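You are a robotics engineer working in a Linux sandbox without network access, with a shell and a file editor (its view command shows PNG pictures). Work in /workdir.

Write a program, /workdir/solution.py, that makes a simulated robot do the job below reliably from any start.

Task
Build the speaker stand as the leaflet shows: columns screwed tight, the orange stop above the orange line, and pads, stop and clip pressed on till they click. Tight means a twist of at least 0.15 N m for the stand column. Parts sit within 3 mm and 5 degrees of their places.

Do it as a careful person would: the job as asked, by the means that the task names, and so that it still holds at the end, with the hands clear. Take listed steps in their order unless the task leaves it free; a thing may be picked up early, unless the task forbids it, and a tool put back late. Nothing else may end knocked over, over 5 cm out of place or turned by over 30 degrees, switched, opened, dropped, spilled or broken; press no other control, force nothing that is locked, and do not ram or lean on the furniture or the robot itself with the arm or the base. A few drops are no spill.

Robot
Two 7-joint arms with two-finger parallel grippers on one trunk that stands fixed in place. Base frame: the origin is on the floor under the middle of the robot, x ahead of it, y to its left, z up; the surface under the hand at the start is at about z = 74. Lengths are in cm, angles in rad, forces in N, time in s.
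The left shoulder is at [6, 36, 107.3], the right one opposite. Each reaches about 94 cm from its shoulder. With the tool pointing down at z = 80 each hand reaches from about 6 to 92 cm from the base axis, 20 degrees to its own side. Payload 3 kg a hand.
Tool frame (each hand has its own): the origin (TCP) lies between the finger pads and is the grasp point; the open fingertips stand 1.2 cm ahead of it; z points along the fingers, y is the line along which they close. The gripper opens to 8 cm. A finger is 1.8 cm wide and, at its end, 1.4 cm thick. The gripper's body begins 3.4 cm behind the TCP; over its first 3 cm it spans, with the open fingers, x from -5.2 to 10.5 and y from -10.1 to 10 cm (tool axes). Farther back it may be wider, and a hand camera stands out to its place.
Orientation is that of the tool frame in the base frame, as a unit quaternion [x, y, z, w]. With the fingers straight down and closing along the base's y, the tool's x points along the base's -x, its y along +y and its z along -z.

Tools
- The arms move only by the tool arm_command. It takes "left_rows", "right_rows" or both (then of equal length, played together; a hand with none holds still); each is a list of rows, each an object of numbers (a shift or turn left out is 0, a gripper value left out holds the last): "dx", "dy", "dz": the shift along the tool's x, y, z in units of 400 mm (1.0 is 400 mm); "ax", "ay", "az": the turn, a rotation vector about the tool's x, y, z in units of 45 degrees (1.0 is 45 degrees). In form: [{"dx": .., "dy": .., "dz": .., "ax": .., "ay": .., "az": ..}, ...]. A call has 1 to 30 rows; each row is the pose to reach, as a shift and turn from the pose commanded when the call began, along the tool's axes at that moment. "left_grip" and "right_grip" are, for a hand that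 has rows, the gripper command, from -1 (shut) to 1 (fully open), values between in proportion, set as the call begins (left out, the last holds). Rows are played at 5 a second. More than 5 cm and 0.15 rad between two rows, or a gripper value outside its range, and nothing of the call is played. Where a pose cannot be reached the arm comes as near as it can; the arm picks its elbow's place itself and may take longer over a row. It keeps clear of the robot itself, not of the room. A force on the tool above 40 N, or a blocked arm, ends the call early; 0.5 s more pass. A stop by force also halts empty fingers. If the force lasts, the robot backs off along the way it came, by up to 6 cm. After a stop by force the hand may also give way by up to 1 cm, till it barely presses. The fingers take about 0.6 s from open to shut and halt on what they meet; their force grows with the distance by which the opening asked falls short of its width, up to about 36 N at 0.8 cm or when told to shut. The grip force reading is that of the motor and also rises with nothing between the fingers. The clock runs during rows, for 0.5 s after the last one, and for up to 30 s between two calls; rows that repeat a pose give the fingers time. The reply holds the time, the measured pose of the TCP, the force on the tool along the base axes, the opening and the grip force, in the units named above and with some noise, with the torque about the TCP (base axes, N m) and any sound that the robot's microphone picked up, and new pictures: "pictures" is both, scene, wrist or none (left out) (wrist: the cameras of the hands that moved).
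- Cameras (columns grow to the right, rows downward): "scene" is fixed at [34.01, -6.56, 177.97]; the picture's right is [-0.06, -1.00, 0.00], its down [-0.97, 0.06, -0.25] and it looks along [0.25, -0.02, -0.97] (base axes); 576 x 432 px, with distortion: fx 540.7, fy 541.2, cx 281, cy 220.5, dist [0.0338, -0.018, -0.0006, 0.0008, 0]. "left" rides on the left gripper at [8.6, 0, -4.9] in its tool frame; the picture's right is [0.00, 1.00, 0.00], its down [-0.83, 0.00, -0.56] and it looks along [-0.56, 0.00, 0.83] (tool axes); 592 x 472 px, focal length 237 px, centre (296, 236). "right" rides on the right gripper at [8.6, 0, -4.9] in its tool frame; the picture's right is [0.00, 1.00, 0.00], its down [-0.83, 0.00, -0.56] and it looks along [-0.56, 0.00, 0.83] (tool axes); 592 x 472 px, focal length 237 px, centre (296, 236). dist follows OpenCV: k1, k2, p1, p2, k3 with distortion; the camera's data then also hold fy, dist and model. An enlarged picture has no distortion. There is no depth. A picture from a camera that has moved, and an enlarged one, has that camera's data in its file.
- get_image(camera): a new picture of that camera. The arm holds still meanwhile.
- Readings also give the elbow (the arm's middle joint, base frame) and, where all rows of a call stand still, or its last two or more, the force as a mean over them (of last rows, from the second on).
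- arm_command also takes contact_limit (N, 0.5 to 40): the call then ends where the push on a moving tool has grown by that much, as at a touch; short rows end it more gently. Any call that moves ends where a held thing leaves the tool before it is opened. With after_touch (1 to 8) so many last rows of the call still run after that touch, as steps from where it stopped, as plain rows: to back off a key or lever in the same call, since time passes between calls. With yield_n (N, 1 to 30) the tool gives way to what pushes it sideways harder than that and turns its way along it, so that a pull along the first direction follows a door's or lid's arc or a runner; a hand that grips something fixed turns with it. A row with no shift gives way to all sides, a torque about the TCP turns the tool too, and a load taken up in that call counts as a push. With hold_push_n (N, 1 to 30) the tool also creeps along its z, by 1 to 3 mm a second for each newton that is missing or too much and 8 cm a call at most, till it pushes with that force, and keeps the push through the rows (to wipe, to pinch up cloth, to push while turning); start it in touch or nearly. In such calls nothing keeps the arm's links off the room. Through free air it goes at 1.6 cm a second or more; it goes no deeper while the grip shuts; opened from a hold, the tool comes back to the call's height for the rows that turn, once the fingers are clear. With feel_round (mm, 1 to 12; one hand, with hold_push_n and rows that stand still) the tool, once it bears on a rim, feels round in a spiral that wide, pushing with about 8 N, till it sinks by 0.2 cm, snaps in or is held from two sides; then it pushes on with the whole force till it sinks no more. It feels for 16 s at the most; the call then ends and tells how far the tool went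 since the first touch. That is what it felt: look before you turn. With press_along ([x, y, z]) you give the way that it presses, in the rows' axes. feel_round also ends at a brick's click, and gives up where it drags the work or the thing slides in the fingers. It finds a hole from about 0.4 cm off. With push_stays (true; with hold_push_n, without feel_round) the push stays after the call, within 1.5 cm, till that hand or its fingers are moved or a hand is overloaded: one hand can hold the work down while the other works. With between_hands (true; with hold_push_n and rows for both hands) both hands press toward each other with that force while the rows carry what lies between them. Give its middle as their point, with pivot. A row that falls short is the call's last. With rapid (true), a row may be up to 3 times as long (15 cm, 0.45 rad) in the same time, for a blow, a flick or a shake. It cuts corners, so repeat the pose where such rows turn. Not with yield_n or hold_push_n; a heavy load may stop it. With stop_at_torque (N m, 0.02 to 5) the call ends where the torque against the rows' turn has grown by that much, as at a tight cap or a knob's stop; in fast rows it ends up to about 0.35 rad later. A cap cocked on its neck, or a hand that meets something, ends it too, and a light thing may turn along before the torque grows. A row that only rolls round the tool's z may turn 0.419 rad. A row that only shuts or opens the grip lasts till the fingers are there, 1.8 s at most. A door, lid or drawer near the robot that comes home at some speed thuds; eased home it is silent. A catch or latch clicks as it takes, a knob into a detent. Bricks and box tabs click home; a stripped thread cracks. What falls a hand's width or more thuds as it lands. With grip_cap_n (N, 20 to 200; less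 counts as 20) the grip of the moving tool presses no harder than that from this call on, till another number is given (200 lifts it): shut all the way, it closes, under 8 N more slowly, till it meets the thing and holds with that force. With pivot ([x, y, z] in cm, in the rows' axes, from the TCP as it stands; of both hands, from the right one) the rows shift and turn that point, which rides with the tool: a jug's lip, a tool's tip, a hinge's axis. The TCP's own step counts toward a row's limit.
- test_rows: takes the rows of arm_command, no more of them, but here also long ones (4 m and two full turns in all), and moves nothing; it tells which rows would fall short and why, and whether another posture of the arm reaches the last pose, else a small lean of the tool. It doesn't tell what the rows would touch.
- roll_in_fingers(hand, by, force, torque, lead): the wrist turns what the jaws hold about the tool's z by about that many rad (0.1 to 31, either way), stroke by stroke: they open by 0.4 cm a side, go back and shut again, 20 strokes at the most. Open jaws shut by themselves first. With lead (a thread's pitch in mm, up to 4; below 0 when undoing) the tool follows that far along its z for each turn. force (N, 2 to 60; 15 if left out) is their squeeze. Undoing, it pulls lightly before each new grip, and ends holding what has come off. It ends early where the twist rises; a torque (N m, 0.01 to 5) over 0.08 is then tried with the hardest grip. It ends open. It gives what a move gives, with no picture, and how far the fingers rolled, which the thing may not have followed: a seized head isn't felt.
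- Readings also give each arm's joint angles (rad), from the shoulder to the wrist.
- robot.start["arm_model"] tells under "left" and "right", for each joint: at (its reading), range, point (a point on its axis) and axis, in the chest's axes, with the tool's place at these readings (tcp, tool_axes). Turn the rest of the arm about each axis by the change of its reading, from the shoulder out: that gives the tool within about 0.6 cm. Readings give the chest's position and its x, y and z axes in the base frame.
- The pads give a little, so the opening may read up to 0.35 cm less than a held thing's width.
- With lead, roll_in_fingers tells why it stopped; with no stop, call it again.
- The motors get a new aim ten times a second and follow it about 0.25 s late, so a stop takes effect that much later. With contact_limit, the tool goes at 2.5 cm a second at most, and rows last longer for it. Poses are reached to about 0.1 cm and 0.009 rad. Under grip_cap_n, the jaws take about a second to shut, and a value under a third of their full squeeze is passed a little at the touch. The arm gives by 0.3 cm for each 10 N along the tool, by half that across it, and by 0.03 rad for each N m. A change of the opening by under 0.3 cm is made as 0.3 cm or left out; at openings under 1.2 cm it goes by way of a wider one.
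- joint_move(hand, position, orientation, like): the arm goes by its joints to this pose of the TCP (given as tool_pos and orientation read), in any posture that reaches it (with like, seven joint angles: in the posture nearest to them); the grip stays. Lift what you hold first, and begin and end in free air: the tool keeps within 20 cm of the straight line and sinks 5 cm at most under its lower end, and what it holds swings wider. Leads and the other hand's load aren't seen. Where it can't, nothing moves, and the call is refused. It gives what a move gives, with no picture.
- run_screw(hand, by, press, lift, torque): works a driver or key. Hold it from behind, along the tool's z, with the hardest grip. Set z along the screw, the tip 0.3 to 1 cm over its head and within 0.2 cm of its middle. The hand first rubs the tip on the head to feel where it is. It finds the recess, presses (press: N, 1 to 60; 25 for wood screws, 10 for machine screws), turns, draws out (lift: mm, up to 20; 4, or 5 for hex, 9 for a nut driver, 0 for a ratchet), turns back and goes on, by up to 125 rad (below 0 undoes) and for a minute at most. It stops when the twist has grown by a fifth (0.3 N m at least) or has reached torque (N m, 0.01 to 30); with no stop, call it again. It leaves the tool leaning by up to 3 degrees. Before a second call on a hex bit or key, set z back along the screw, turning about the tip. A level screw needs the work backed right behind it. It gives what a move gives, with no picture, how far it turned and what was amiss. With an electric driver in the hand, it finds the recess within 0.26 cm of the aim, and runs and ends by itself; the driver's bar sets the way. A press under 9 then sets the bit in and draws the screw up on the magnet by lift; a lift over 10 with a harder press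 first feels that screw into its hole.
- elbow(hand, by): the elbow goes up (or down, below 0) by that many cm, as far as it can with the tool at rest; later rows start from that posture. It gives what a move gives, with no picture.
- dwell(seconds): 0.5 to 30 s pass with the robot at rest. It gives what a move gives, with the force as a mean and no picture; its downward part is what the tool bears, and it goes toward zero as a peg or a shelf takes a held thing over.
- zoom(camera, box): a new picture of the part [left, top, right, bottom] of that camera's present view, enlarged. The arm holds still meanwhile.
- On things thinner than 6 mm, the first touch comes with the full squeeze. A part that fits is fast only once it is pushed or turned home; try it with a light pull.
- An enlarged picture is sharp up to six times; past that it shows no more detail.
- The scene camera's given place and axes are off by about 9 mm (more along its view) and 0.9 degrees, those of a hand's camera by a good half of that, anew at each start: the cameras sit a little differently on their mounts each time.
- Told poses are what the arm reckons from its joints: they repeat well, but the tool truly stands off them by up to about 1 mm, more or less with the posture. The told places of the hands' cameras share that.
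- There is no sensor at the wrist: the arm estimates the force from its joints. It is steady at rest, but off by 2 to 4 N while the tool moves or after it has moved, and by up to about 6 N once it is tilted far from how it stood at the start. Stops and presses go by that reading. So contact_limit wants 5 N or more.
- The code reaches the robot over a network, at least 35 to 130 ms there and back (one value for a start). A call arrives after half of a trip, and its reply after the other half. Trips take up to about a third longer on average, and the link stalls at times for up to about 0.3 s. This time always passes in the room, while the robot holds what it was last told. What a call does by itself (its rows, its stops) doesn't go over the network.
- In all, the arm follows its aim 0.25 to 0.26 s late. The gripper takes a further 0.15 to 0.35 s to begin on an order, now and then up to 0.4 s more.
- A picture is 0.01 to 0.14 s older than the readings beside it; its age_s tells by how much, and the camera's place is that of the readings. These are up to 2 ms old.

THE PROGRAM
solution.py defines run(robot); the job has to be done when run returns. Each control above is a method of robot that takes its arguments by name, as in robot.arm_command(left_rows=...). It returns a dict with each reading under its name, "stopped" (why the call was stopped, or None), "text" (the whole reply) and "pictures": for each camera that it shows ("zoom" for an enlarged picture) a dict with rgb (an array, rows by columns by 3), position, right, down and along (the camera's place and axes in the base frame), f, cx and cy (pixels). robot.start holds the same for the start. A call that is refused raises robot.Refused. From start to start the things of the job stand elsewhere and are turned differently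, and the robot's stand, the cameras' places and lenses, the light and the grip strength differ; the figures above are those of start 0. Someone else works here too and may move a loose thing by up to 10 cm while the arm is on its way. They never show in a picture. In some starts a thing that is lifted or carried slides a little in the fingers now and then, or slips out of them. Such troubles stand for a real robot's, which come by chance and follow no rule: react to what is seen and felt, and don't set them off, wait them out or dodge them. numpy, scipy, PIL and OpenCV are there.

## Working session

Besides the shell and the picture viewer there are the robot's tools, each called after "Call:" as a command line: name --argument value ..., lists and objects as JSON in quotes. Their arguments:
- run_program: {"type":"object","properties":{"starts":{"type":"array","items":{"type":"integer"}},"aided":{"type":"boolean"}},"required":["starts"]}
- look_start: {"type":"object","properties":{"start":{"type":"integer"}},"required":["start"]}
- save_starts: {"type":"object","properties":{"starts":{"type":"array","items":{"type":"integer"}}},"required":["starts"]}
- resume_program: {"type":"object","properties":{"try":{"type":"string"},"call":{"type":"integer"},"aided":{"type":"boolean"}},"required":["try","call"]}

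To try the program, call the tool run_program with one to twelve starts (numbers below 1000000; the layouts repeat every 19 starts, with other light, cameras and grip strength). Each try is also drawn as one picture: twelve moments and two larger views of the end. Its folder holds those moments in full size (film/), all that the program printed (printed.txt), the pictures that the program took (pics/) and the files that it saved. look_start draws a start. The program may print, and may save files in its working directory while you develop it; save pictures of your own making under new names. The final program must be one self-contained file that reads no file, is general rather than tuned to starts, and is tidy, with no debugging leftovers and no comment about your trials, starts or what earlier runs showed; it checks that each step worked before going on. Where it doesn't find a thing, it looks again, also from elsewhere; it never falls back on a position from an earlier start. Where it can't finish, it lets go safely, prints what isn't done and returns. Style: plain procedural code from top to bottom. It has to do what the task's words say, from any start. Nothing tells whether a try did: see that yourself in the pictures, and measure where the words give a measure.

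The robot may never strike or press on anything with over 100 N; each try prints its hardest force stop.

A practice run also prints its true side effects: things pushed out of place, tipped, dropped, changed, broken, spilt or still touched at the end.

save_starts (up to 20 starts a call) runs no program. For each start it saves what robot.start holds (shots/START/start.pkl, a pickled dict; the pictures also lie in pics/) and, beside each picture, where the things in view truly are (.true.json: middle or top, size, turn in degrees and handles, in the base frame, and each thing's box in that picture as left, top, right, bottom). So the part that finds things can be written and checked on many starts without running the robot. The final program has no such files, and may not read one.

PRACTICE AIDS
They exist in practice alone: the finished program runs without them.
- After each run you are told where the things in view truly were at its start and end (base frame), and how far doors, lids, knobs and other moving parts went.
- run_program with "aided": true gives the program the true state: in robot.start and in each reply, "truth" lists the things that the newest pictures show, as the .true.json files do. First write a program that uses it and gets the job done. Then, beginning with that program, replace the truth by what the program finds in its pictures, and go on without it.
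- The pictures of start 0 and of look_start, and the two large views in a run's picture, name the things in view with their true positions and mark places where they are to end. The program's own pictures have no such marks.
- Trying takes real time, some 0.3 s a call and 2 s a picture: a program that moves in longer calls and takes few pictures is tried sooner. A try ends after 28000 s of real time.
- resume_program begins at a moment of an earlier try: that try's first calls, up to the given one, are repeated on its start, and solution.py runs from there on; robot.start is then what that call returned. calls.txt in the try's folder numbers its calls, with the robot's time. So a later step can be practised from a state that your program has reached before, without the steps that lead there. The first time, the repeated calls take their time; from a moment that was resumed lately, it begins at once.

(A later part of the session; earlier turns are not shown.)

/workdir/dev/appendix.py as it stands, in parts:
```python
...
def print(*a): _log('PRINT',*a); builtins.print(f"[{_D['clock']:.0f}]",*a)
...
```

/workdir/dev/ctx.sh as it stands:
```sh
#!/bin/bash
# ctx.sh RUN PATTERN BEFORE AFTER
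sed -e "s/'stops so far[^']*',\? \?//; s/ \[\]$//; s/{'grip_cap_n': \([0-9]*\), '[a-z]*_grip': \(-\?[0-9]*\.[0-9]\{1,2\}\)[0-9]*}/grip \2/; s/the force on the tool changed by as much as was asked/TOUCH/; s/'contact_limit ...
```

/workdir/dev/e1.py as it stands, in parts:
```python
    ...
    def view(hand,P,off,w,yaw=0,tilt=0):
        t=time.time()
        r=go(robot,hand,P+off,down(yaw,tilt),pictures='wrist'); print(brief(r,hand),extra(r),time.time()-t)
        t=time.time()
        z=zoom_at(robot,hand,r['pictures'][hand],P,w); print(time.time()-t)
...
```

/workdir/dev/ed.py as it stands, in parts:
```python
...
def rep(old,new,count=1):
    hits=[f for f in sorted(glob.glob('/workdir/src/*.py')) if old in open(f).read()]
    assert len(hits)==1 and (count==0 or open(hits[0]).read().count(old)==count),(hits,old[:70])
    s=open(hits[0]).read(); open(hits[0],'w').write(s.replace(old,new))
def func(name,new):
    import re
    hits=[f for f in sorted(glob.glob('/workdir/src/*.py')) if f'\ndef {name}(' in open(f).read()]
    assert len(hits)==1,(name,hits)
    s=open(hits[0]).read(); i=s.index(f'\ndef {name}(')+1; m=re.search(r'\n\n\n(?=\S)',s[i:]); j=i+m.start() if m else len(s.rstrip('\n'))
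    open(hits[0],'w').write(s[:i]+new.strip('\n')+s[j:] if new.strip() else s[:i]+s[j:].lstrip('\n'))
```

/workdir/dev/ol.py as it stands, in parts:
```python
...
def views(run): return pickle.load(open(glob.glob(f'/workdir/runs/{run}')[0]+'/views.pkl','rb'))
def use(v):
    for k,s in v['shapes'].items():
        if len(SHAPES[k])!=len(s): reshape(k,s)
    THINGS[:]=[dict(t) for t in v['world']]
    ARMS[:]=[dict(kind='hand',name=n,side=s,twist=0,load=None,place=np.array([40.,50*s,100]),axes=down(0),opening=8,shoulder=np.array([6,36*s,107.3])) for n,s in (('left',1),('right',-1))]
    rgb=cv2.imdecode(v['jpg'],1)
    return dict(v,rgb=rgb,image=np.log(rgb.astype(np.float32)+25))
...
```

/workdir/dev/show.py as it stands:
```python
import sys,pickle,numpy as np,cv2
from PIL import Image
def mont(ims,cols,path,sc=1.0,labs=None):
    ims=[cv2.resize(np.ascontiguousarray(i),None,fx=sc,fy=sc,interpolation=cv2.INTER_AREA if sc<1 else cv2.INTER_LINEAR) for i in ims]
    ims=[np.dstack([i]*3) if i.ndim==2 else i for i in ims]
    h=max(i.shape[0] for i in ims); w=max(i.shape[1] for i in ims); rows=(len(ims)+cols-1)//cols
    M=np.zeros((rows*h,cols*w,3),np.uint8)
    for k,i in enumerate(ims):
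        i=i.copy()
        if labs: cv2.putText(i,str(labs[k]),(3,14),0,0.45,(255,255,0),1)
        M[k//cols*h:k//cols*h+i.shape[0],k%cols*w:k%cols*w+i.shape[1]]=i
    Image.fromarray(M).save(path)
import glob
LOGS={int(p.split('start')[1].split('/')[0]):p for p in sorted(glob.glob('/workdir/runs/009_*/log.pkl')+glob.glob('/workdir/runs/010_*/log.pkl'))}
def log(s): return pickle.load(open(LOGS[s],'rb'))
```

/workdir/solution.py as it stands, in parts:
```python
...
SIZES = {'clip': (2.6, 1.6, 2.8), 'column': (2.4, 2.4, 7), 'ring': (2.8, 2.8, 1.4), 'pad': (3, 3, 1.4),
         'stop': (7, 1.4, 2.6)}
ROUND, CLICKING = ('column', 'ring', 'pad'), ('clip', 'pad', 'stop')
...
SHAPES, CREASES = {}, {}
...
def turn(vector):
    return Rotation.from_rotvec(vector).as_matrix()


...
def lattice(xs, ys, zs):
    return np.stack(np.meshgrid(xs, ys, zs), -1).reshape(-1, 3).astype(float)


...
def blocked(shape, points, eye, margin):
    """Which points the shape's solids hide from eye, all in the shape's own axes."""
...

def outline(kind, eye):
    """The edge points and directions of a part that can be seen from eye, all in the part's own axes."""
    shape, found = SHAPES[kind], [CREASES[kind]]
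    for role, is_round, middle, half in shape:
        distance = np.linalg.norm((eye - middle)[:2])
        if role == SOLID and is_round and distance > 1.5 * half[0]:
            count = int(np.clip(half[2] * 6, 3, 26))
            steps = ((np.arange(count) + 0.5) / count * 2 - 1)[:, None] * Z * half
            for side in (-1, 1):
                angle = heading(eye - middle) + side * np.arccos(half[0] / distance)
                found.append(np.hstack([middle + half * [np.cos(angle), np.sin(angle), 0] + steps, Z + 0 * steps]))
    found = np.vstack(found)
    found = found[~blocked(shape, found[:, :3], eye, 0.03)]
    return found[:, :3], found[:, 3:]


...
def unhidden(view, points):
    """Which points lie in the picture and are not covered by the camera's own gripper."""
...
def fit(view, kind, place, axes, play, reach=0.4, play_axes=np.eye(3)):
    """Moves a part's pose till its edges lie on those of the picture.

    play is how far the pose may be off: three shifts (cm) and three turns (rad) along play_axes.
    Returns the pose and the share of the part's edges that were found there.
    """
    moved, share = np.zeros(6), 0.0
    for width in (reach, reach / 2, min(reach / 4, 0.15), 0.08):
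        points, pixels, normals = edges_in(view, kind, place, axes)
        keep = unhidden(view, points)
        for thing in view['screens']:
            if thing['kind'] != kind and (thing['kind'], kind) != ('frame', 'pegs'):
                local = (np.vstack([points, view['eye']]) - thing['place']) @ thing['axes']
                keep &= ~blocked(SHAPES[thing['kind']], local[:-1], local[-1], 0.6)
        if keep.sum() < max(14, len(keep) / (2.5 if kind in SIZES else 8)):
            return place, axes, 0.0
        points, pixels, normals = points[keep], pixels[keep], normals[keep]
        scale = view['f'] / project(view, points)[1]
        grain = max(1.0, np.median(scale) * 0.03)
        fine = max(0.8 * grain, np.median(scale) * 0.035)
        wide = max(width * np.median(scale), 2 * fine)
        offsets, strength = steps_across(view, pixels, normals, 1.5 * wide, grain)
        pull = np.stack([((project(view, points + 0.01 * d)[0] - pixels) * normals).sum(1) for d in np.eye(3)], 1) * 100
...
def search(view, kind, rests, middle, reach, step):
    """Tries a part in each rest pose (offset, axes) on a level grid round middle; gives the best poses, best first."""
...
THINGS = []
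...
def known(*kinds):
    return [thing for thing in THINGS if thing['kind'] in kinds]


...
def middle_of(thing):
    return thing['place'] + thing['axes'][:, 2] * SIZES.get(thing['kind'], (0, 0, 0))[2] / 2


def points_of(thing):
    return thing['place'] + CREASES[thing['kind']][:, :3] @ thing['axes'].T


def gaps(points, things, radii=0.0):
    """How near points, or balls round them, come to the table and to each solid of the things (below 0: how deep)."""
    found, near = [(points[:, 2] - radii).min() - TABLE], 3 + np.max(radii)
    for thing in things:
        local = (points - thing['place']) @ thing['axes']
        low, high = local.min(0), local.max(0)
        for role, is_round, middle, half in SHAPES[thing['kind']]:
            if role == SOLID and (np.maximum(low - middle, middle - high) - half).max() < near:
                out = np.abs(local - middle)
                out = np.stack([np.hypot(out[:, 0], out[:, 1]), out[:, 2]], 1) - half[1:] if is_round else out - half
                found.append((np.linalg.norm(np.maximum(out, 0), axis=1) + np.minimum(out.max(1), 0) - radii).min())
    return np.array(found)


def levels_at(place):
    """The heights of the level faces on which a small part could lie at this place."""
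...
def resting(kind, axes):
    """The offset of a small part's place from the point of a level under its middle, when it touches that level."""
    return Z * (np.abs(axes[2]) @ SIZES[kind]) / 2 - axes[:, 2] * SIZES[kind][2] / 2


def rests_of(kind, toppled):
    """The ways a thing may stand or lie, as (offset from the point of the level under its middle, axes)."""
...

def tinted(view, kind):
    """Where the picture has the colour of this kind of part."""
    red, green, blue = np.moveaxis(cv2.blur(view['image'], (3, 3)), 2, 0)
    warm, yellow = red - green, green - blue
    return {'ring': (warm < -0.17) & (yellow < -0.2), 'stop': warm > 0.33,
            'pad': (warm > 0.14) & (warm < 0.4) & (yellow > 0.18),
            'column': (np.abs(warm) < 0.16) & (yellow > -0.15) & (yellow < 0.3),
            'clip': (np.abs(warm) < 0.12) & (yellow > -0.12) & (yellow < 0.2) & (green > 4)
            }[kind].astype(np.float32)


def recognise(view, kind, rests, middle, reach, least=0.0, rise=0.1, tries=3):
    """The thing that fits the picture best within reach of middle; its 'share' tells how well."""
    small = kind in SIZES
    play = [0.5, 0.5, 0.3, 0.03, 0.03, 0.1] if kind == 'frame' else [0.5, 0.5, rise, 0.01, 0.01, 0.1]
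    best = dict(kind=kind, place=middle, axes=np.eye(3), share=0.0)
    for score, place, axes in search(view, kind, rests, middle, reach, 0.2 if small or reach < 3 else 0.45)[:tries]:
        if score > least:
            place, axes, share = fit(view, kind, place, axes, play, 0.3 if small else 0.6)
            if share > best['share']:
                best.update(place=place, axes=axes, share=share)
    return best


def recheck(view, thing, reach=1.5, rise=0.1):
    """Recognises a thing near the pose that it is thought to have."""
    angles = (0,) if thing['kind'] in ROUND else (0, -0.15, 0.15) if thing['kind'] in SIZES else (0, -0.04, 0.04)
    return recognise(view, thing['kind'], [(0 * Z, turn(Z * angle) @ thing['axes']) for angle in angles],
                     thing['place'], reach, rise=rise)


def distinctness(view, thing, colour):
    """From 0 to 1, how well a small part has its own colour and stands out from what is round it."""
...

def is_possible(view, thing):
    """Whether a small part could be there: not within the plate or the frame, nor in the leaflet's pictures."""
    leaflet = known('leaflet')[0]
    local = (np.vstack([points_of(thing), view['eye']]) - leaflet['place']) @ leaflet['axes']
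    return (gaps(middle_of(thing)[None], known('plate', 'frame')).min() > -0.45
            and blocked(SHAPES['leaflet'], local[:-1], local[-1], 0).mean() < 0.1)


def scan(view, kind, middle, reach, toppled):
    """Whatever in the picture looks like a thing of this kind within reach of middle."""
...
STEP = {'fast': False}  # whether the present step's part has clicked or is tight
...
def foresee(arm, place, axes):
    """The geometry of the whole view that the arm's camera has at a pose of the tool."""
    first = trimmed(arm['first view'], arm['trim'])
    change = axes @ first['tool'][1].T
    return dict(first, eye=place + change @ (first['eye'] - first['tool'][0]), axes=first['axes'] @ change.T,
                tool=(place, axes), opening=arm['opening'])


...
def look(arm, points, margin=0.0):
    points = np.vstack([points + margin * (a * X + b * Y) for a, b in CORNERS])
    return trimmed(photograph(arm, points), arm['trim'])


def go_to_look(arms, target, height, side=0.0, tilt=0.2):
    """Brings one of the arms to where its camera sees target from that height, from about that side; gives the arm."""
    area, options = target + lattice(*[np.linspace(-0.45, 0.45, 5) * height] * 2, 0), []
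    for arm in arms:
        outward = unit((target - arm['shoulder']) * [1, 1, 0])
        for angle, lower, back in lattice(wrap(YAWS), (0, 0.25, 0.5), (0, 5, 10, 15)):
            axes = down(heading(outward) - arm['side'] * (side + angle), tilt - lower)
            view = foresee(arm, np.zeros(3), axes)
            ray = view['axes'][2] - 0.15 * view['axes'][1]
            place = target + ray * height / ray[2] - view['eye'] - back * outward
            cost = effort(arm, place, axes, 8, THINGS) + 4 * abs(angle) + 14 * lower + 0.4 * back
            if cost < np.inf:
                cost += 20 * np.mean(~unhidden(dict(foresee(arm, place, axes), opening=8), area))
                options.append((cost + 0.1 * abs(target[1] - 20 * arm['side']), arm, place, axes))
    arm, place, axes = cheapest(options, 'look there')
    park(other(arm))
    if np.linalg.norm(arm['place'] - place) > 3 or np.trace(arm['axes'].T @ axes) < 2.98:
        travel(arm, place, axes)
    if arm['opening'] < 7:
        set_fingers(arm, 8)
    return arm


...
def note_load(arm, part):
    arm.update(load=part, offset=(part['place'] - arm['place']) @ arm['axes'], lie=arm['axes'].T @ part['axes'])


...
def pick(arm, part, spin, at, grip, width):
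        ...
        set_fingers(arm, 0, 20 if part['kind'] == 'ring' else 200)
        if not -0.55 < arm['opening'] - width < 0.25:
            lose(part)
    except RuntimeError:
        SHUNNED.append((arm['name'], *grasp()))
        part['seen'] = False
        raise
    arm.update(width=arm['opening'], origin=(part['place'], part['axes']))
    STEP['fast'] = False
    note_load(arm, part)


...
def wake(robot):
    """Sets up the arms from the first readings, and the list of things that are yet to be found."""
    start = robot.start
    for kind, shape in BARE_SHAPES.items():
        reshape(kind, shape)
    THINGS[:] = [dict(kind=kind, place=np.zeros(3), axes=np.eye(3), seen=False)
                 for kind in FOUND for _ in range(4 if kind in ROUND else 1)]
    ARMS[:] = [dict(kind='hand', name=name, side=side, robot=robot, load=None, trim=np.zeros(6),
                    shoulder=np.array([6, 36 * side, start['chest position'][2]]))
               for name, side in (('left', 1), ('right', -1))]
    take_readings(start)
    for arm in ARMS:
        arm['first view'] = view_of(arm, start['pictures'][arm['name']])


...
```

View /workdir/pics/a108.png

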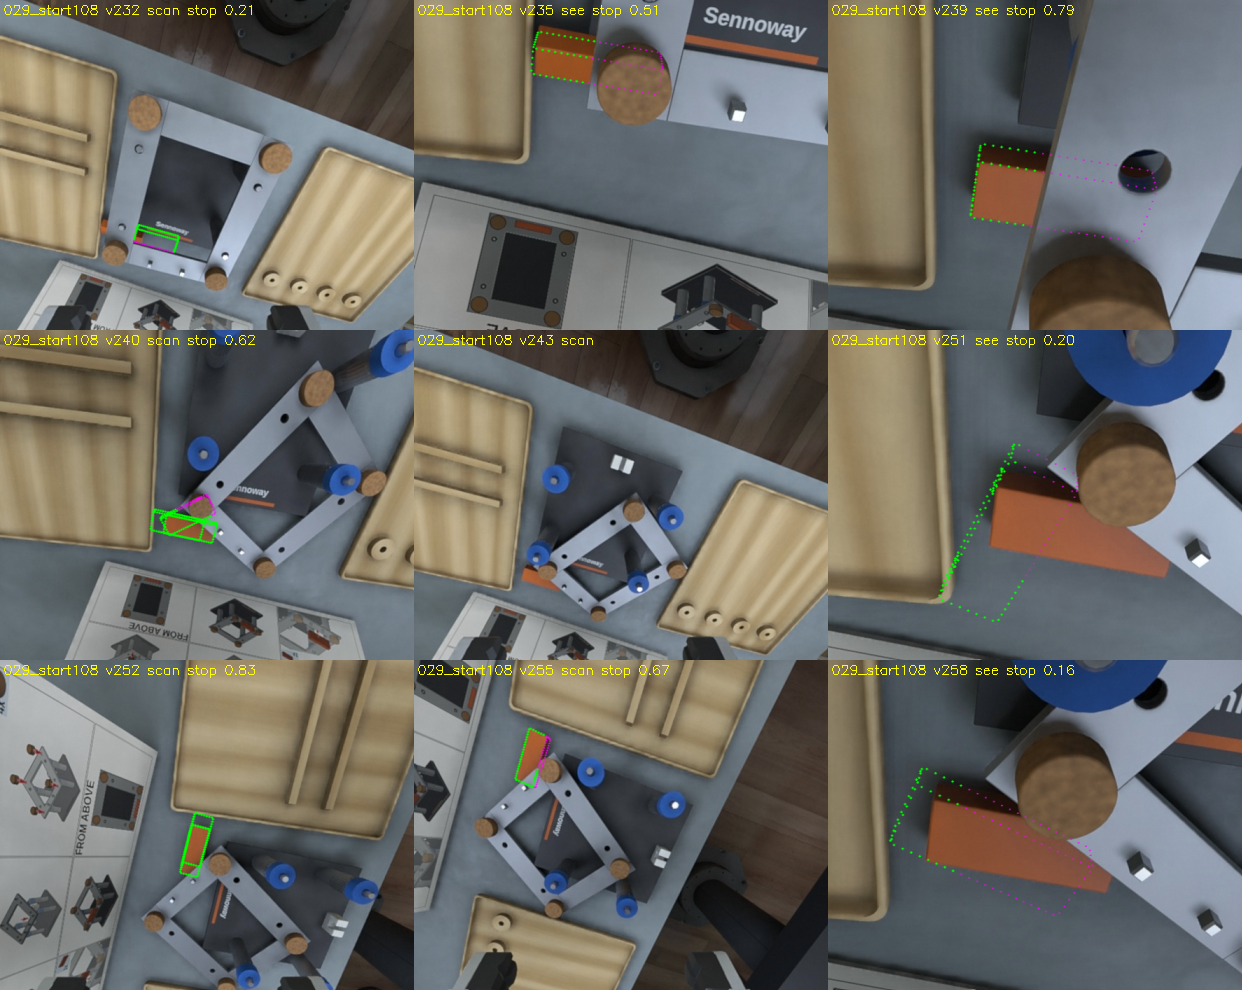

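```bash
cd /workdir; cat dev/ed.py; cat dev/appendix.py | head -120; for r in 3 9 0; do echo == $r; dev/ctx.sh 029_start$r "scan|inspect|SABOT|PRINT" 0 0 230 | grep -v "^--" | tail -14; done
```

```text
import glob
def rep(old,new,count=1):
    hits=[f for f in sorted(glob.glob('/workdir/src/*.py')) if old in open(f).read()]
    assert len(hits)==1 and (count==0 or open(hits[0]).read().count(old)==count),(hits,old[:70])
    s=open(hits[0]).read(); open(hits[0],'w').write(s.replace(old,new))
def func(name,new):
    import re
    hits=[f for f in sorted(glob.glob('/workdir/src/*.py')) if f'\ndef {name}(' in open(f).read()]
    assert len(hits)==1,(name,hits)
    s=open(hits[0]).read(); i=s.index(f'\ndef {name}(')+1; m=re.search(r'\n\n\n(?=\S)',s[i:]); j=i+m.start() if m else len(s.rstrip('\n'))
    open(hits[0],'w').write(s[:i]+new.strip('\n')+s[j:] if new.strip() else s[:i]+s[j:].lstrip('\n'))


# ================= development appendix
import builtins, pickle, time, traceback
_F=open('out.txt','w'); _D=dict(clock=0,truth=[],n=0,views=[],t0=time.time(),calls=0)
_NAMES={'stand base plate':'plate','top frame':'frame','stand column':'column','damper ring':'ring','cork pad':'pad','front stop':'stop','cable clip':'clip'}
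_MID={'plate':-0.3,'frame':0.7,'column':4.25,'ring':0.7,'pad':0.7,'stop':1.3,'clip':1.4}
def _log(*a): builtins.print(f"{_D['clock']:6.1f} #{_D['calls']}",*a,file=_F,flush=True)
def print(*a): _log('PRINT',*a); builtins.print(f"[{_D['clock']:.0f}]",*a)
def _r(v,n=2): return np.round(v,n).tolist()
def _err(t):
    ts=[x for x in _D['truth'] if _NAMES.get(x['name'])==t['kind']]
    if not ts: return ''
    c=t['place']+t['axes'][:,2]*_MID[t['kind']]; x=min(ts,key=lambda x:np.linalg.norm(c-x['centre']))
    y='' if t['kind'] in ROUND else f" dyaw {np.degrees(wrap(heading(t['axes'][:,0])-np.radians(x['yaw']),np.pi if t['kind'] in SIZES else 2*np.pi)):.1f}"
    return f"err {_r(c-x['centre'])}{y} tilt {np.degrees(np.arccos(min(1,t['axes'][2,2]))):.1f}/{x['tilt']}"
def _yt(axes): return f"yaw {np.degrees(wrap(heading(axes[:,1])-np.pi/2)):.0f} tilt {np.arctan2(axes[2,0],-axes[2,2]):.2f}"
class _Robot:
    def __init__(s,r): s.r=r; s.start=r.start; s.Refused=r.Refused
    def __getattr__(s,name):
        def f(**k):
            r=getattr(s.r,name)(**k); _D['clock']=r.get('clock',_D['clock']); _D['calls']+=1
            if name=='zoom': _D['truth']=r.get('truth',[]); _D['rgb']=r['pictures']['zoom']['rgb']; return r
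            h=k.get('hand') or ('left' if 'left_rows' in k else 'right')
            ex=[l.split('; the comm')[0].split('hand): ')[-1][:150] for l in r['text'].split('\n') if not l.startswith(('left_','right_','chest','clock')) and 'joints allow' not in l]
            opt={a:b for a,b in k.items() if not a.endswith('_rows') and a not in('press_along','hand')}
            _log('      .',h[0],len(k.get(h+'_rows',[])),opt or '',r[h+'_tool_pos'],_yt(Rotation.from_quat(r[h+'_orientation']).as_matrix()),'F',r[h+'_contact_force'],'o',r[h+'_opening'],ex or '')
            return r
        return f
def _wrap(name,after=None,before=None):
    f=globals()[name]
    def g(*a,**k):
        if before: before(*a,**k)
        try: r=f(*a,**k)
        except Exception:
            if after and name in('locate','locate_load'): after(None,*a,**k)
            raise
        if after: after(r,*a,**k)
        return r
    globals()[name]=g
def _keep(view,tag,things):
    v={k:x for k,x in view.items() if k not in('image','screens')}
    v.update(jpg=cv2.imencode('.jpg',_D['rgb'],[1,95])[1],tag=tag,clock=_D['clock'],truth=_D['truth'],screens=[{k:t[k] for k in('kind','place','axes')} for t in view['screens']],
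             things=[{k:t.get(k) for k in('kind','place','axes','share')} for t in things],shapes={k:SHAPES[k] for k in('plate','frame')},world=[dict(t) for t in THINGS])
    _D['views'].append(v); return len(_D['views'])-1
def _look(r,*a,**k): _D['view']=r
_wrap('look',_look)
def _recheck(r,view,t,*a,**k): _log('   see',t['kind'],f"v{_keep(view,'see',[r,t])} share {r['share']:.2f} moved {_r(r['place']-t['place'])}",_err(r))
_wrap('recheck',_recheck)
def _scan(r,view,kind,middle,reach,toppled):
    top=[]
    for t in sorted(r,key=lambda t:-t['share']):
        if t['share']>0.2 and all(np.linalg.norm(middle_of(t)-middle_of(o))>1 for o in top): top.append(t)
    top=top[:6 if kind in ROUND else 3]
    _log('  scan',kind,f"v{_keep(view,'scan',top)} n={len(r)}",' | '.join(f"{t['share']:.2f} {_r(t['place'],1)} {_err(t)}" for t in top))
    _D['views'][-1]['args']=(kind,middle,reach,toppled)
_wrap('scan',_scan)
def _fit(r,view,kind,place,axes,*a,**k):
    _D.setdefault('fits',[]).append(r[2])
    if kind=='pegs': _log('   pegs',f"v{_keep(view,'pegs',[dict(kind=kind,place=r[0],axes=r[1],share=r[2])])} {r[2]:.2f}")
_wrap('fit',_fit)
def _load0(arm): _D['prior']=dict(arm['load'])
def _load(r,arm):
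    t=arm['load']; _log('   held',t['kind'],f"v{_keep(_D['view'],'held',[t,_D['prior']])} shares {_r(_D['fits'][-4:])} moved {_r((t['place']-_D['prior']['place'])@arm['axes'])} offset {_r(arm['offset'])}",_err(t))
_wrap('locate_load',_load,_load0)
def _cal(r,arm,plate): _log('CAL',arm['name'],_r(arm['trim'][:3]),_r(np.degrees(arm['trim'][3:])),_err(plate))
_wrap('calibrate',_cal)
_wrap('mount',lambda r,kind,base,seat:_log('DONE',kind),lambda kind,base,seat:_log('MOUNT',kind,_r(seat_place(base,seat),1),f"real {time.time()-_D['t0']:.0f} cpu {time.process_time():.0f}"))
def _cheap(r,options,what):
    if what.startswith(('take','drag','turn','hold')): _log('  plan',what,f"{min(o[0] for o in options):.1f}",*([r[0]['name'],_r(r[1]['place'],1),_yt(r[1]['axes']@r[2]@r[3][1]),'->',_yt(r[5]@r[3][1]),'w',r[3][2]] if what.startswith('take') and len(r)>4 else []))
_wrap('cheapest',_cheap)
def _eng(r,part,base,seat):
    o=(part['place']-base['place'])@base['axes']-seat
    if np.linalg.norm(o)<3: _log('   seat',part['kind'],_r(o),f"tilt {np.degrees(np.arccos(min(1,(base['axes'].T@part['axes'])[2,2]))):.1f}",r==np.inf and 'OFF' or '')
_wrap('height_in_seat',_eng)
_cheap0=cheapest
def cheapest(options,what):
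    try: return _cheap0(options,what)
    except RuntimeError:
        pickle.dump(dict(world=[dict(t) for t in THINGS],shapes=dict(SHAPES),shunned=list(SHUNNED)),open('worlds.pkl','wb')); raise
_run=run
def run(robot):
    try: _run(_Robot(robot))
    except BaseException: print(traceback.format_exc())
    finally: pickle.dump(_D['views'],open('views.pkl','wb')); _log('END',f"real {time.time()-_D['t0']:.0f} cpu {time.process_time():.0f}")
def _insp(r,arms,s):
    if r['share']: _log('  inspect',r['kind'],f"v{_keep(_D['view'],'see',[r,s])} {s['share']:.2f} -> {r['share']:.2f} {_r(r['place'],1)} up {r['axes'][2,2]:.1f}",_err(r))
_wrap('inspect',_insp)
== 3
1186.3 #493   inspect ring v157 0.63 -> 0.34 [55.7, -6.7, 76.7] up 0.0 err [-0.45, 0.42, -6.37] tilt 90.0/0
1196.7 #498   inspect ring v159 0.44 -> 0.36 [63.2, 5.7, 75.4] up -0.0 err [2.68, -2.82, -0.11] tilt 90.4/43
1202.3 #501   scan ring v160 n=2 0.56 [60.6, 8.5, 75.4] err [0.01, -0.02, -0.1] tilt 90.0/43
1207.9 #504   inspect ring v163 0.56 -> 0.28 [61.9, 6.3, 75.5] up 0.0 err [1.44, -2.24, -0.03] tilt 89.9/43
1218.1 #509   scan ring v164 n=0 
1228.9 #514   scan ring v166 n=2 0.56 [60.8, 9.2, 74.0] err [-0.03, -0.04, -0.79] tilt 0.1/43
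1235.5 #517   inspect ring v169 0.56 -> 0.30 [62.2, 7.7, 75.4] up 0.0 err [1.13, -2.18, -0.07] tilt 89.9/43
1247.1 #522   scan ring v170 n=7 0.73 [58.1, -7.3, 76.8] err [1.77, -1.27, -6.34] tilt 89.9/0 | 0.51 [60.8, 9.3, 74.0] err [0.05, 0.07, -0.78] tilt 0.2/43
1253.0 #525   inspect ring v173 0.73 -> 0.21 [57.1, -10.1, 76.9] up 0.0 err [1.47, -2.96, -6.24] tilt 90.0/0
1264.2 #530   inspect ring v175 0.51 -> 0.33 [61.9, 6.3, 75.4] up -0.0 err [1.4, -2.26, -0.06] tilt 90.0/43
1269.8 #533   scan ring v176 n=2 0.50 [60.9, 9.3, 75.4] err [0.63, 0.51, -0.11] tilt 90.1/43
1274.7 #536   inspect ring v179 0.50 -> 0.39 [59.5, 8.3, 75.4] up 0.0 err [-0.84, -0.42, -0.12] tilt 89.8/43
1283.7 #541   scan ring v180 n=0 
1283.7 #541 PRINT Stopped because the ring is nowhere to be seen. Not done: ring, frame, pad, pad, pad, pad, stop.
== 9
1707.7 #871   scan stop v273 n=6 0.68 [72.6, -31.8, 74.4] err [0.3, -0.13, -0.69] dyaw -0.1 tilt 0.3/17 | 0.48 [73.1, -32.9, 74.4] err [0.8, -1.24, -0.68] dyaw -1.0 tilt 0.2/17
1715.5 #874   inspect stop v276 0.68 -> 0.36 [74.3, -30.5, 74.5] up -0.0 err [0.98, 0.45, -1.94] dyaw 10.4 tilt 90.0/17
1721.7 #877   scan stop v277 n=7 0.69 [72.5, -31.9, 74.0] err [0.19, -0.17, -1.08] dyaw -0.1 tilt 0.4/17 | 0.56 [72.9, -32.7, 74.4] err [0.59, -1.0, -0.69] dyaw -0.4 tilt 0.4/17 | 0.22 [69.6, -29.8, 74.7] err [-2.64, 0.65, -1.7] d
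1729.9 #880   inspect stop v280 0.69 -> 0.37 [74.5, -30.4, 74.2] up -0.0 err [1.16, 0.52, -2.18] dyaw 9.7 tilt 90.1/17
1740.0 #885   scan stop v281 n=0 
1749.4 #890   scan stop v283 n=4 0.44 [72.9, -31.3, 74.0] err [0.58, 0.42, -1.08] dyaw 9.3 tilt 0.3/17
1756.2 #893   inspect stop v286 0.44 -> 0.35 [74.4, -30.6, 74.3] up -0.0 err [1.06, 0.39, -2.06] dyaw 10.2 tilt 90.0/17
1760.8 #896   scan stop v287 n=6 0.63 [72.7, -31.8, 74.4] err [0.4, -0.15, -0.71] dyaw 0.8 tilt 0.0/17
1767.9 #899   inspect stop v290 0.63 -> 0.38 [74.4, -30.5, 74.4] up -0.0 err [1.07, 0.47, -2.0] dyaw 10.2 tilt 90.0/17
1772.2 #902   scan stop v291 n=2 
1782.2 #907   scan stop v293 n=0 
1791.2 #912   scan stop v295 n=4 0.53 [73.9, -31.0, 74.7] err [0.44, 0.02, -1.71] dyaw 5.4 tilt 89.7/17 | 0.48 [72.7, -31.5, 74.4] err [0.36, 0.22, -0.69] dyaw 5.8 tilt 0.3/17
1797.3 #915   inspect stop v298 0.55 -> 0.38 [74.4, -30.6, 74.4] up 0.0 err [1.08, 0.4, -2.01] dyaw 10.3 tilt 90.0/17
1797.3 #915 PRINT Stopped because the stop is nowhere to be seen. Not done: stop.
== 0
1807.0 #890   scan stop v285 n=0 
1816.9 #895   inspect stop v288 0.36 -> 0.92 [82.1, -23.0, 74.5] up 0.0 err [0.08, -0.11, -0.16] dyaw 0.2 tilt 89.6/90
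1821.9 #898   scan stop v289 n=2 
1827.3 #901   inspect stop v292 0.37 -> 0.91 [82.2, -23.0, 74.5] up 0.0 err [0.12, -0.11, -0.2] dyaw 0.2 tilt 89.6/90
1834.5 #904   scan stop v293 n=6 0.96 [81.6, -20.4, 74.7] err [0.04, -0.11, -0.01] dyaw 0.3 tilt 90.0/90 | 0.72 [80.3, -20.7, 74.7] err [-1.19, -0.36, -0.01] dyaw 0.5 tilt 90.0/90
1843.4 #907   inspect stop v296 0.51 -> 0.91 [81.6, -20.4, 74.6] up -0.0 err [0.05, -0.11, -0.12] dyaw 0.2 tilt 90.0/90
1849.8 #910   scan stop v297 n=5 0.91 [82.0, -23.0, 74.7] err [-0.01, -0.16, -0.02] dyaw 0.1 tilt 90.1/90 | 0.24 [77.8, -19.2, 85.0] err [-3.81, 1.08, 10.35] dyaw -3.4 tilt 89.8/90
1858.2 #913   inspect stop v300 0.47 -> 0.91 [82.2, -23.0, 74.5] up 0.0 err [0.1, -0.12, -0.2] dyaw 0.2 tilt 89.7/90
1869.4 #918   scan stop v301 n=0 
1879.4 #923   scan stop v303 n=2 
1885.8 #926   scan stop v305 n=3 0.53 [81.5, -20.5, 74.7] err [-0.09, -0.14, -0.01] dyaw -0.6 tilt 90.0/90
1892.0 #929   inspect stop v308 0.53 -> 0.90 [81.6, -20.4, 74.5] up -0.0 err [0.04, -0.1, -0.18] dyaw 0.2 tilt 90.1/90
1892.0 #929 PRINT Trying again: the stop cannot be reached.
1896.4 #931 PRINT Stopped because the stop would not go home. Not done: stop.
```

```bash
cd /workdir; python3 dev/ol.py lean 3 0.7 029_start3 163 169 175 179 029_start9 276 286 298 029_start0 293 296; grep -h -E "inspect.*/(1[0-9]|[2-7][0-9]|1[0-6][0-9])$" runs/02[5-9]_*/out.txt | wc -l; for f in runs/02[5-9]_*/out.txt; do grep -E "inspect.*/(1[0-9]|[2-7][0-9]|1[0-6][0-9])$" $f | awk -v f=$f '{print f,$4,$5,$6,$7,$8,$NF}'; done | head -50
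```

```text
31
runs/029_start105/out.txt pad v188 0.52 -> 0.56 90.2/35
runs/029_start105/out.txt pad v190 0.59 -> 0.41 0.4/35
runs/029_start108/out.txt stop v235 0.38 -> 0.51 0.1/56
runs/029_start3/out.txt ring v139 0.49 -> 0.36 90.1/43
runs/029_start3/out.txt ring v143 0.80 -> 0.34 90.1/43
runs/029_start3/out.txt ring v147 0.51 -> 0.35 90.1/43
runs/029_start3/out.txt ring v153 0.51 -> 0.32 90.2/43
runs/029_start3/out.txt ring v159 0.44 -> 0.36 90.4/43
runs/029_start3/out.txt ring v163 0.56 -> 0.28 89.9/43
runs/029_start3/out.txt ring v169 0.56 -> 0.30 89.9/43
runs/029_start3/out.txt ring v175 0.51 -> 0.33 90.0/43
runs/029_start3/out.txt ring v179 0.50 -> 0.39 89.8/43
runs/029_start9/out.txt stop v222 0.53 -> 0.38 0.4/19
runs/029_start9/out.txt stop v226 0.57 -> 0.38 0.4/19
runs/029_start9/out.txt stop v232 0.50 -> 0.41 0.4/19
runs/029_start9/out.txt stop v234 0.32 -> 0.47 90.1/19
runs/029_start9/out.txt stop v238 0.59 -> 0.40 89.8/19
runs/029_start9/out.txt stop v242 0.69 -> 0.38 0.4/19
runs/029_start9/out.txt stop v244 0.48 -> 0.35 0.5/19
runs/029_start9/out.txt stop v250 0.47 -> 0.41 89.8/19
runs/029_start9/out.txt stop v254 0.54 -> 0.39 0.4/19
runs/029_start9/out.txt stop v256 0.34 -> 0.56 89.8/19
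runs/029_start9/out.txt stop v260 0.53 -> 0.37 90.0/17
runs/029_start9/out.txt stop v264 0.58 -> 0.37 0.4/17
runs/029_start9/out.txt stop v268 0.35 -> 0.41 0.5/17
runs/029_start9/out.txt stop v272 0.48 -> 0.37 90.1/17
runs/029_start9/out.txt stop v276 0.68 -> 0.36 90.0/17
runs/029_start9/out.txt stop v280 0.69 -> 0.37 90.1/17
runs/029_start9/out.txt stop v286 0.44 -> 0.35 90.0/17
runs/029_start9/out.txt stop v290 0.63 -> 0.38 90.0/17
runs/029_start9/out.txt stop v298 0.55 -> 0.38 90.0/17
```

View /workdir/pics/lean.png

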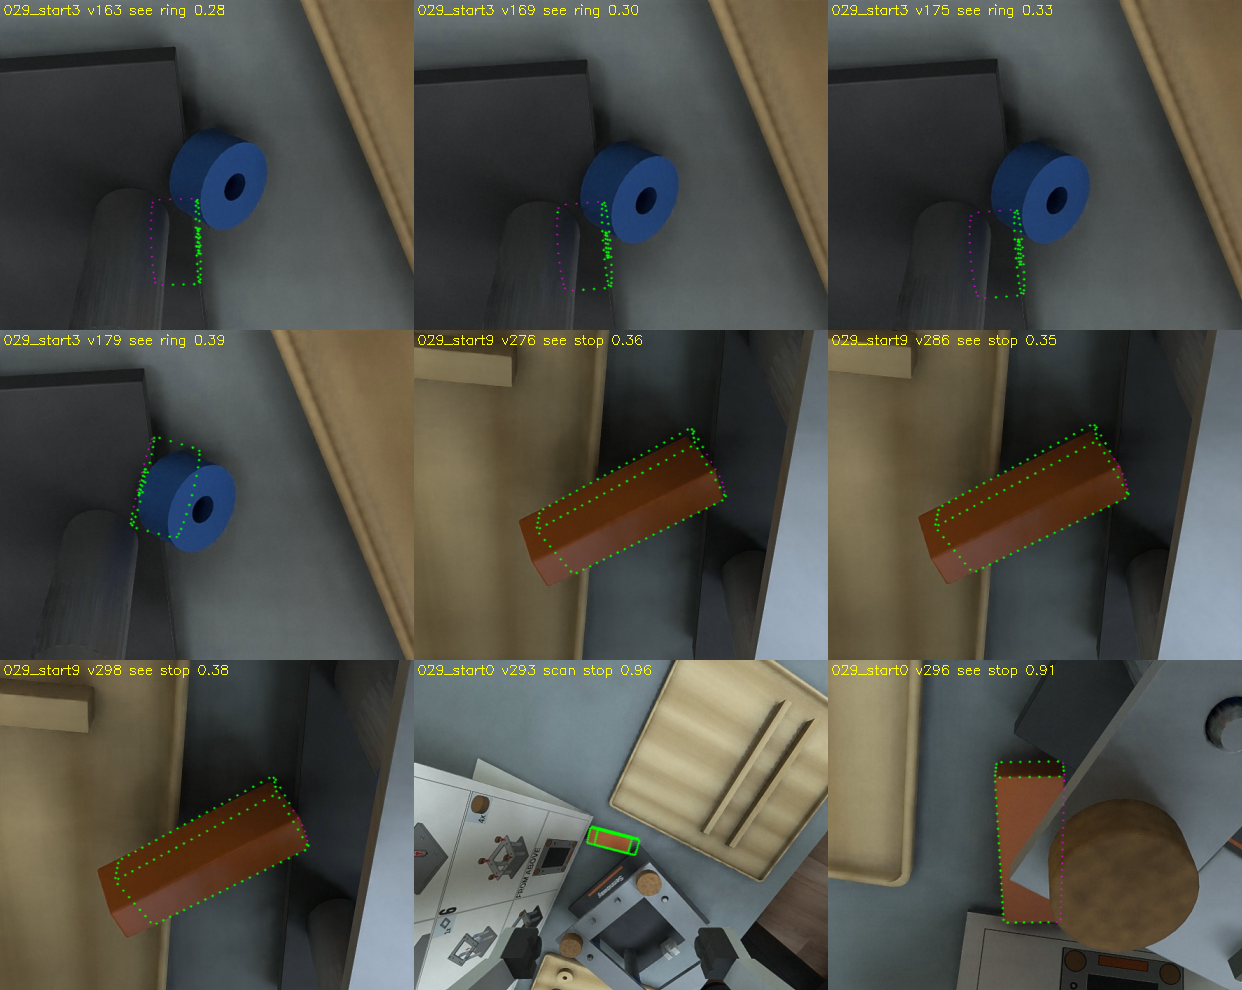

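```bash
cd /workdir; mkdir -p old/v9; cp -r src solution.py old/v9/; cat > dev/e10.py <<'EOF'
from ed import *
rep('''def outline(kind, eye):''','''def screened(things, points, eye):
    """Which points the things hide from eye."""
    hidden = np.zeros(len(points), bool)
    for thing in things:
        local = (np.vstack([points, eye]) - thing['place']) @ thing['axes']
        hidden |= blocked(SHAPES[thing['kind']], local[:-1], local[-1], 0.6)
    return hidden


def outline(kind, eye):''')
rep('''    moved, share = np.zeros(6), 0.0
''','''    moved, share = np.zeros(6), 0.0
    screens = [thing for thing in view['screens'] if thing['kind'] != {'pegs': 'frame'}.get(kind, kind)]
''')
rep('''        keep = unhidden(view, points)
        for thing in view['screens']:
            if thing['kind'] != kind and (thing['kind'], kind) != ('frame', 'pegs'):
                local = (np.vstack([points, view['eye']]) - thing['place']) @ thing['axes']
                keep &= ~blocked(SHAPES[thing['kind']], local[:-1], local[-1], 0.6)
''','''        keep = unhidden(view, points) & ~screened(screens, points, view['eye'])
''')
rep('''    """How near points, or balls round them, come to the table and to each solid of the things (below 0: how deep)."""
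''','''    """How near points, or balls round them, come to the table and to each solid of the things (below 0: how deep).

    The frame counts as reaching down to the table, since nothing that is under it could go straight up.
    """
''')
rep('''        low, high = local.min(0), local.max(0)
''','''        if thing['kind'] == 'frame':
            local[:, 2] = np.maximum(local[:, 2], 0.3)
        low, high = local.min(0), local.max(0)
''')
rep('''def tinted(view, kind):''','''def leanings_of(kind):
    """The ways a small part may lean on an edge, in the form of rests."""
    tips = [turn(X * angle) for angle in np.radians(np.arange(18, 180, 18))]
    if kind not in ROUND:
        tips += [turn(Y * angle) @ turn(X * np.pi * k / 2) for angle in (0.3, 0.6, 1.0) for k in range(3)]
    yaws = np.radians(np.arange(0, 360, 8 if max(SIZES[kind]) > 5 else 15))
    return [(resting(kind, axes), axes) for axes in (turn(Z * yaw) @ tip for yaw in yaws for tip in tips)]


def tinted(view, kind):''')
func('recognise','''
def recognise(view, kind, rests, middle, reach, least=0.0, rise=0.1, tries=3, leans=False):
    """The thing that fits the picture best within reach of middle; its 'share' tells how well."""
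    small, tilt = kind in SIZES, 0.2 if leans else 0.03 if kind == 'frame' else 0.01
    play = [0.5, 0.5, 0.3 if kind == 'frame' else rise, tilt, tilt, 0.1]
    best = dict(kind=kind, place=middle, axes=np.eye(3), share=0.0, leans=leans)
    for score, place, axes in search(view, kind, rests, middle, reach, 0.2 if small or reach < 3 else 0.45)[:tries]:
        if score > least:
            place, axes, share = fit(view, kind, place, axes, play, 0.3 if small else 0.6)
            if share > best['share']:
                best.update(place=place, axes=axes, share=share)
    return best
''')
rep("thing['place'], reach, rise=rise)","thing['place'], reach, rise=rise, leans=thing['leans'])")
func('is_possible','''
def is_possible(view, thing):
    """Whether a small part could be there: not within what is built, nor in the leaflet's pictures."""
    core = middle_of(thing) + np.outer((-0.4, 0, 0.4), thing['axes'][:, 2])
    leaflet = known('leaflet')[0]
    local = (np.vstack([points_of(thing), view['eye']]) - leaflet['place']) @ leaflet['axes']
    return (gaps(core, known('plate', 'frame')).min() > -0.45
            and blocked(SHAPES['leaflet'], local[:-1], local[-1], 0).mean() < 0.1)
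''')
func('inspect','''
def identify(view, suspect):
    """The small part that a near view shows best where one is suspected: at rest on a level, or else leaning."""
    kind, middle = suspect['kind'], middle_of(suspect)
    levels = {level for shift in lattice((-2, 0, 2), (-2, 0, 2), 0) for level in levels_at(middle + shift)}
    colour, best, found = tinted(view, kind), dict(suspect, share=0.0), [recheck(view, suspect, rise=0.3)]
    for rests, leans in ((rests_of(kind, True), False), (leanings_of(kind), True)):
        found += [recognise(view, kind, rests, np.r_[middle[:2], level], 2.5, rise=0.3, tries=10, leans=leans)
                  for level in levels]
        for thing in (thing for thing in found if thing['share'] > 0 and is_possible(view, thing)):
            share = thing['share'] * (0.8 + 0.2 * distinctness(view, thing, colour)) - 0.1 * thing['leans']
            best = dict(thing, share=share) if share > best['share'] else best
        if best['share'] > 0.68:
            break
    return best


def inspect(arms, suspect):
    """Takes a near, slanting look at a suspect."""
    try:
        arm = go_to_look(arms, middle_of(suspect), 20, 0, -0.1)
    except RuntimeError as trouble:
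        print(trouble)
        return dict(suspect, share=0.0)
    return identify(look(arm, points_of(suspect), 2.5), suspect)
''')
rep("axes=np.eye(3), seen=False)","axes=np.eye(3), seen=False, leans=False)")
rep('''    STEP['fast'] = False
    note_load(arm, part)''','''    STEP['fast'] = part['leans'] = False
    note_load(arm, part)''')
rep('''                cost += 20 * np.mean(~unhidden(dict(foresee(arm, place, axes), opening=8), area))
''','''                view = dict(foresee(arm, place, axes), opening=8)
                cost += 20 * np.mean(~unhidden(view, area)) + 20 * np.mean(screened(built, near, view['eye']))
''')
rep('''    area, options = target + lattice(*[np.linspace(-0.45, 0.45, 5) * height] * 2, 0), []
''','''    area, near = (target + lattice(*[np.linspace(-size, size, 5)] * 2, 0) for size in (0.45 * height, 2.5))
    built, options = known('plate', 'frame') if height < 25 else [], []
''')
EOF
cd dev; python3 e10.py; cd ..; cat > dev/lean.py <<'EOF'
from ol import *
import re,os
from multiprocessing import Pool
_NAMES={'stand column':'column','damper ring':'ring','cork pad':'pad','front stop':'stop','cable clip':'clip'}
_MID={'column':4.25,'ring':0.7,'pad':0.7,'stop':1.3,'clip':1.4}
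def err(t,truth):
    ts=[x for x in truth if _NAMES.get(x['name'])==t['kind']]
    if not ts: return 99,0,0
    c=t['place']+t['axes'][:,2]*_MID[t['kind']]; x=min(ts,key=lambda x:np.linalg.norm(c-x['centre']))
    return np.linalg.norm(c-x['centre']),np.degrees(np.arccos(min(1,t['axes'][2,2]))),x['tilt']
def job(run):
    cv2.setNumThreads(1)
    try: V=views(run)
    except Exception: return []
    out=[]
    for l in open(f'/workdir/runs/{run}/out.txt'):
        m=re.search(r'inspect (\w+) v(\d+)',l)
        if not m: continue
        v=use(V[int(m[2])]); old,s=v['things']; s=dict(s,leans=False)
        for t in THINGS: t['leans']=False
        t0=time.time(); r=identify(v,s); dt=time.time()-t0
        out.append((run,int(m[2]),s['kind'],old['share'],err(old,v['truth']),r['share'],err(r,v['truth']),r['leans'],dt))
    return out
if __name__=='__main__':
    runs=sorted(os.path.basename(p) for p in glob.glob('/workdir/runs/02[89]_*'))
    with Pool(os.cpu_count()) as p: R=sum(p.map(job,runs,1),[])
    pickle.dump(R,open('/tmp/lean.pkl','wb'))
    for run,i,k,s0,e0,s1,e1,le,dt in R:
        if le or abs(s0-s1)>0.05 or (s1>0.5 and e1[0]>0.8): print(run[4:],i,k,f'{s0:.2f} e{e0[0]:.1f} -> {s1:.2f} e{e1[0]:.1f} t{e1[1]:.0f}/{e1[2]}','L'*le,f'{dt:.0f}s')
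    print(len(R))
EOF
nproc; cd dev; time OMP_NUM_THREADS=1 OPENBLAS_NUM_THREADS=1 timeout 560 python3 lean.py
```

```text
2
start105 186 pad 0.43 e13.4 -> 0.45 e13.4 t36/0 L 1s
start105 192 pad 0.19 e14.8 -> 0.33 e11.7 t68/0 L 1s
start105 194 pad 0.30 e10.7 -> 0.32 e10.1 t112/35 L 1s
start105 217 pad 0.81 e0.2 -> 0.61 e0.8 t22/0 L 2s
start105 229 pad 0.82 e0.2 -> 0.47 e8.3 t90/0  2s
start105 241 pad 0.83 e0.1 -> 0.62 e0.7 t23/0 L 2s
start105 255 pad 0.82 e0.1 -> 0.54 e9.2 t90/0  2s
start105 283 pad 0.84 e0.2 -> 0.63 e1.0 t35/0 L 2s
start108 73 column 0.30 e8.7 -> 0.60 e7.4 t146/0 L 3s
start108 75 column 0.29 e6.2 -> 0.45 e6.2 t143/90 L 3s
start108 235 stop 0.51 e0.2 -> 0.71 e1.5 t21/56 L 8s
start108 251 stop 0.20 e3.2 -> 0.47 e3.9 t102/90 L 3s
start108 258 stop 0.16 e1.2 -> 0.00 e0.2 t90/90  3s
start108 265 stop 0.17 e4.3 -> 0.29 e4.3 t12/90 L 3s
start3 55 column 0.34 e9.5 -> 0.40 e8.5 t160/0 L 3s
start3 139 ring 0.36 e0.8 -> 0.83 e0.1 t137/43 L 1s
start3 143 ring 0.34 e0.9 -> 0.83 e0.1 t137/43 L 1s
start3 147 ring 0.35 e2.5 -> 0.83 e0.1 t137/43 L 1s
start3 153 ring 0.32 e2.5 -> 0.82 e0.1 t137/43 L 1s
start3 157 ring 0.34 e6.4 -> 0.29 e8.1 t101/0 L 1s
start3 159 ring 0.36 e3.9 -> 0.83 e0.1 t43/43 L 1s
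start3 163 ring 0.28 e2.7 -> 0.82 e0.1 t137/43 L 1s
start3 169 ring 0.30 e2.5 -> 0.83 e0.1 t137/43 L 1s
start3 175 ring 0.33 e2.7 -> 0.83 e0.1 t137/43 L 1s
start3 179 ring 0.39 e0.9 -> 0.83 e0.1 t137/43 L 1s
start7 77 column 0.64 e1.4 -> 0.64 e1.4 t90/90  2s
start9 22 clip 0.51 e3.8 -> 0.59 e2.2 t52/0 L 1s
start9 24 clip 0.46 e15.2 -> 0.54 e15.3 t0/0  3s
start9 26 clip 0.37 e11.9 -> 0.59 e14.7 t41/0 L 3s
start9 28 clip 0.49 e16.2 -> 0.58 e14.4 t90/0  3s
start9 30 clip 0.32 e17.5 -> 0.50 e17.7 t58/0 L 4s
start9 139 ring 0.97 e99.0 -> 0.96 e99.0 t0/0  0s
start9 222 stop 0.38 e2.0 -> 0.74 e0.3 t18/19 L 6s
start9 226 stop 0.38 e1.9 -> 0.76 e0.3 t18/19 L 6s
start9 232 stop 0.41 e1.9 -> 0.77 e0.3 t18/19 L 6s
start9 234 stop 0.47 e0.9 -> 0.76 e0.3 t18/19 L 5s
start9 238 stop 0.40 e2.5 -> 0.76 e0.2 t18/19 L 5s
start9 242 stop 0.38 e1.9 -> 0.75 e0.3 t18/19 L 5s
start9 244 stop 0.35 e1.6 -> 0.76 e0.3 t18/19 L 5s
start9 250 stop 0.41 e2.5 -> 0.77 e0.3 t18/19 L 5s
start9 254 stop 0.39 e2.0 -> 0.76 e0.3 t18/19 L 5s
start9 256 stop 0.56 e1.9 -> 0.76 e0.3 t18/19 L 5s
start9 260 stop 0.37 e2.3 -> 0.75 e0.2 t17/17 L 5s
start9 264 stop 0.37 e2.1 -> 0.75 e0.2 t17/17 L 5s
start9 268 stop 0.41 e1.9 -> 0.77 e0.2 t17/17 L 6s
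start9 272 stop 0.37 e2.7 -> 0.76 e0.2 t17/17 L 5s
start9 276 stop 0.36 e2.2 -> 0.76 e0.2 t17/17 L 5s
start9 280 stop 0.37 e2.5 -> 0.75 e0.2 t17/17 L 5s
start9 286 stop 0.35 e2.3 -> 0.75 e0.2 t17/17 L 5s
start9 290 stop 0.38 e2.3 -> 0.74 e0.2 t17/17 L 5s
start9 298 stop 0.38 e2.3 -> 0.75 e0.2 t17/17 L 5s
138
real	2m57.438s
user	3m58.443s
sys	0m0.192s
```

```bash
cd /workdir; git status 2>/dev/null | head -3; grep -n "def identify" -A 28 src/e_look.py
```

```text
88:def identify(view, suspect):
89-    """The small part that a near view shows best where one is suspected: at rest on a level, or else leaning."""
90-    kind, middle = suspect['kind'], middle_of(suspect)
91-    levels = {level for shift in lattice((-2, 0, 2), (-2, 0, 2), 0) for level in levels_at(middle + shift)}
92-    colour, best, found = tinted(view, kind), dict(suspect, share=0.0), [recheck(view, suspect, rise=0.3)]
93-    for rests, leans in ((rests_of(kind, True), False), (leanings_of(kind), True)):
94-        found += [recognise(view, kind, rests, np.r_[middle[:2], level], 2.5, rise=0.3, tries=10, leans=leans)
95-                  for level in levels]
96-        for thing in (thing for thing in found if thing['share'] > 0 and is_possible(view, thing)):
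97-            share = thing['share'] * (0.8 + 0.2 * distinctness(view, thing, colour)) - 0.1 * thing['leans']
98-            best = dict(thing, share=share) if share > best['share'] else best
99-        if best['share'] > 0.68:
100-            break
101-    return best
102-
103-
104-def inspect(arms, suspect):
105-    """Takes a near, slanting look at a suspect."""
106-    try:
107-        arm = go_to_look(arms, middle_of(suspect), 20, 0, -0.1)
108-    except RuntimeError as trouble:
109-        print(trouble)
110-        return dict(suspect, share=0.0)
111-    return identify(look(arm, points_of(suspect), 2.5), suspect)
112-
113-
114-def sift(arms, suspects):
115-    """Inspects the suspects in their order, till one is plainly what it seems."""
116-    found, done = [], []
```

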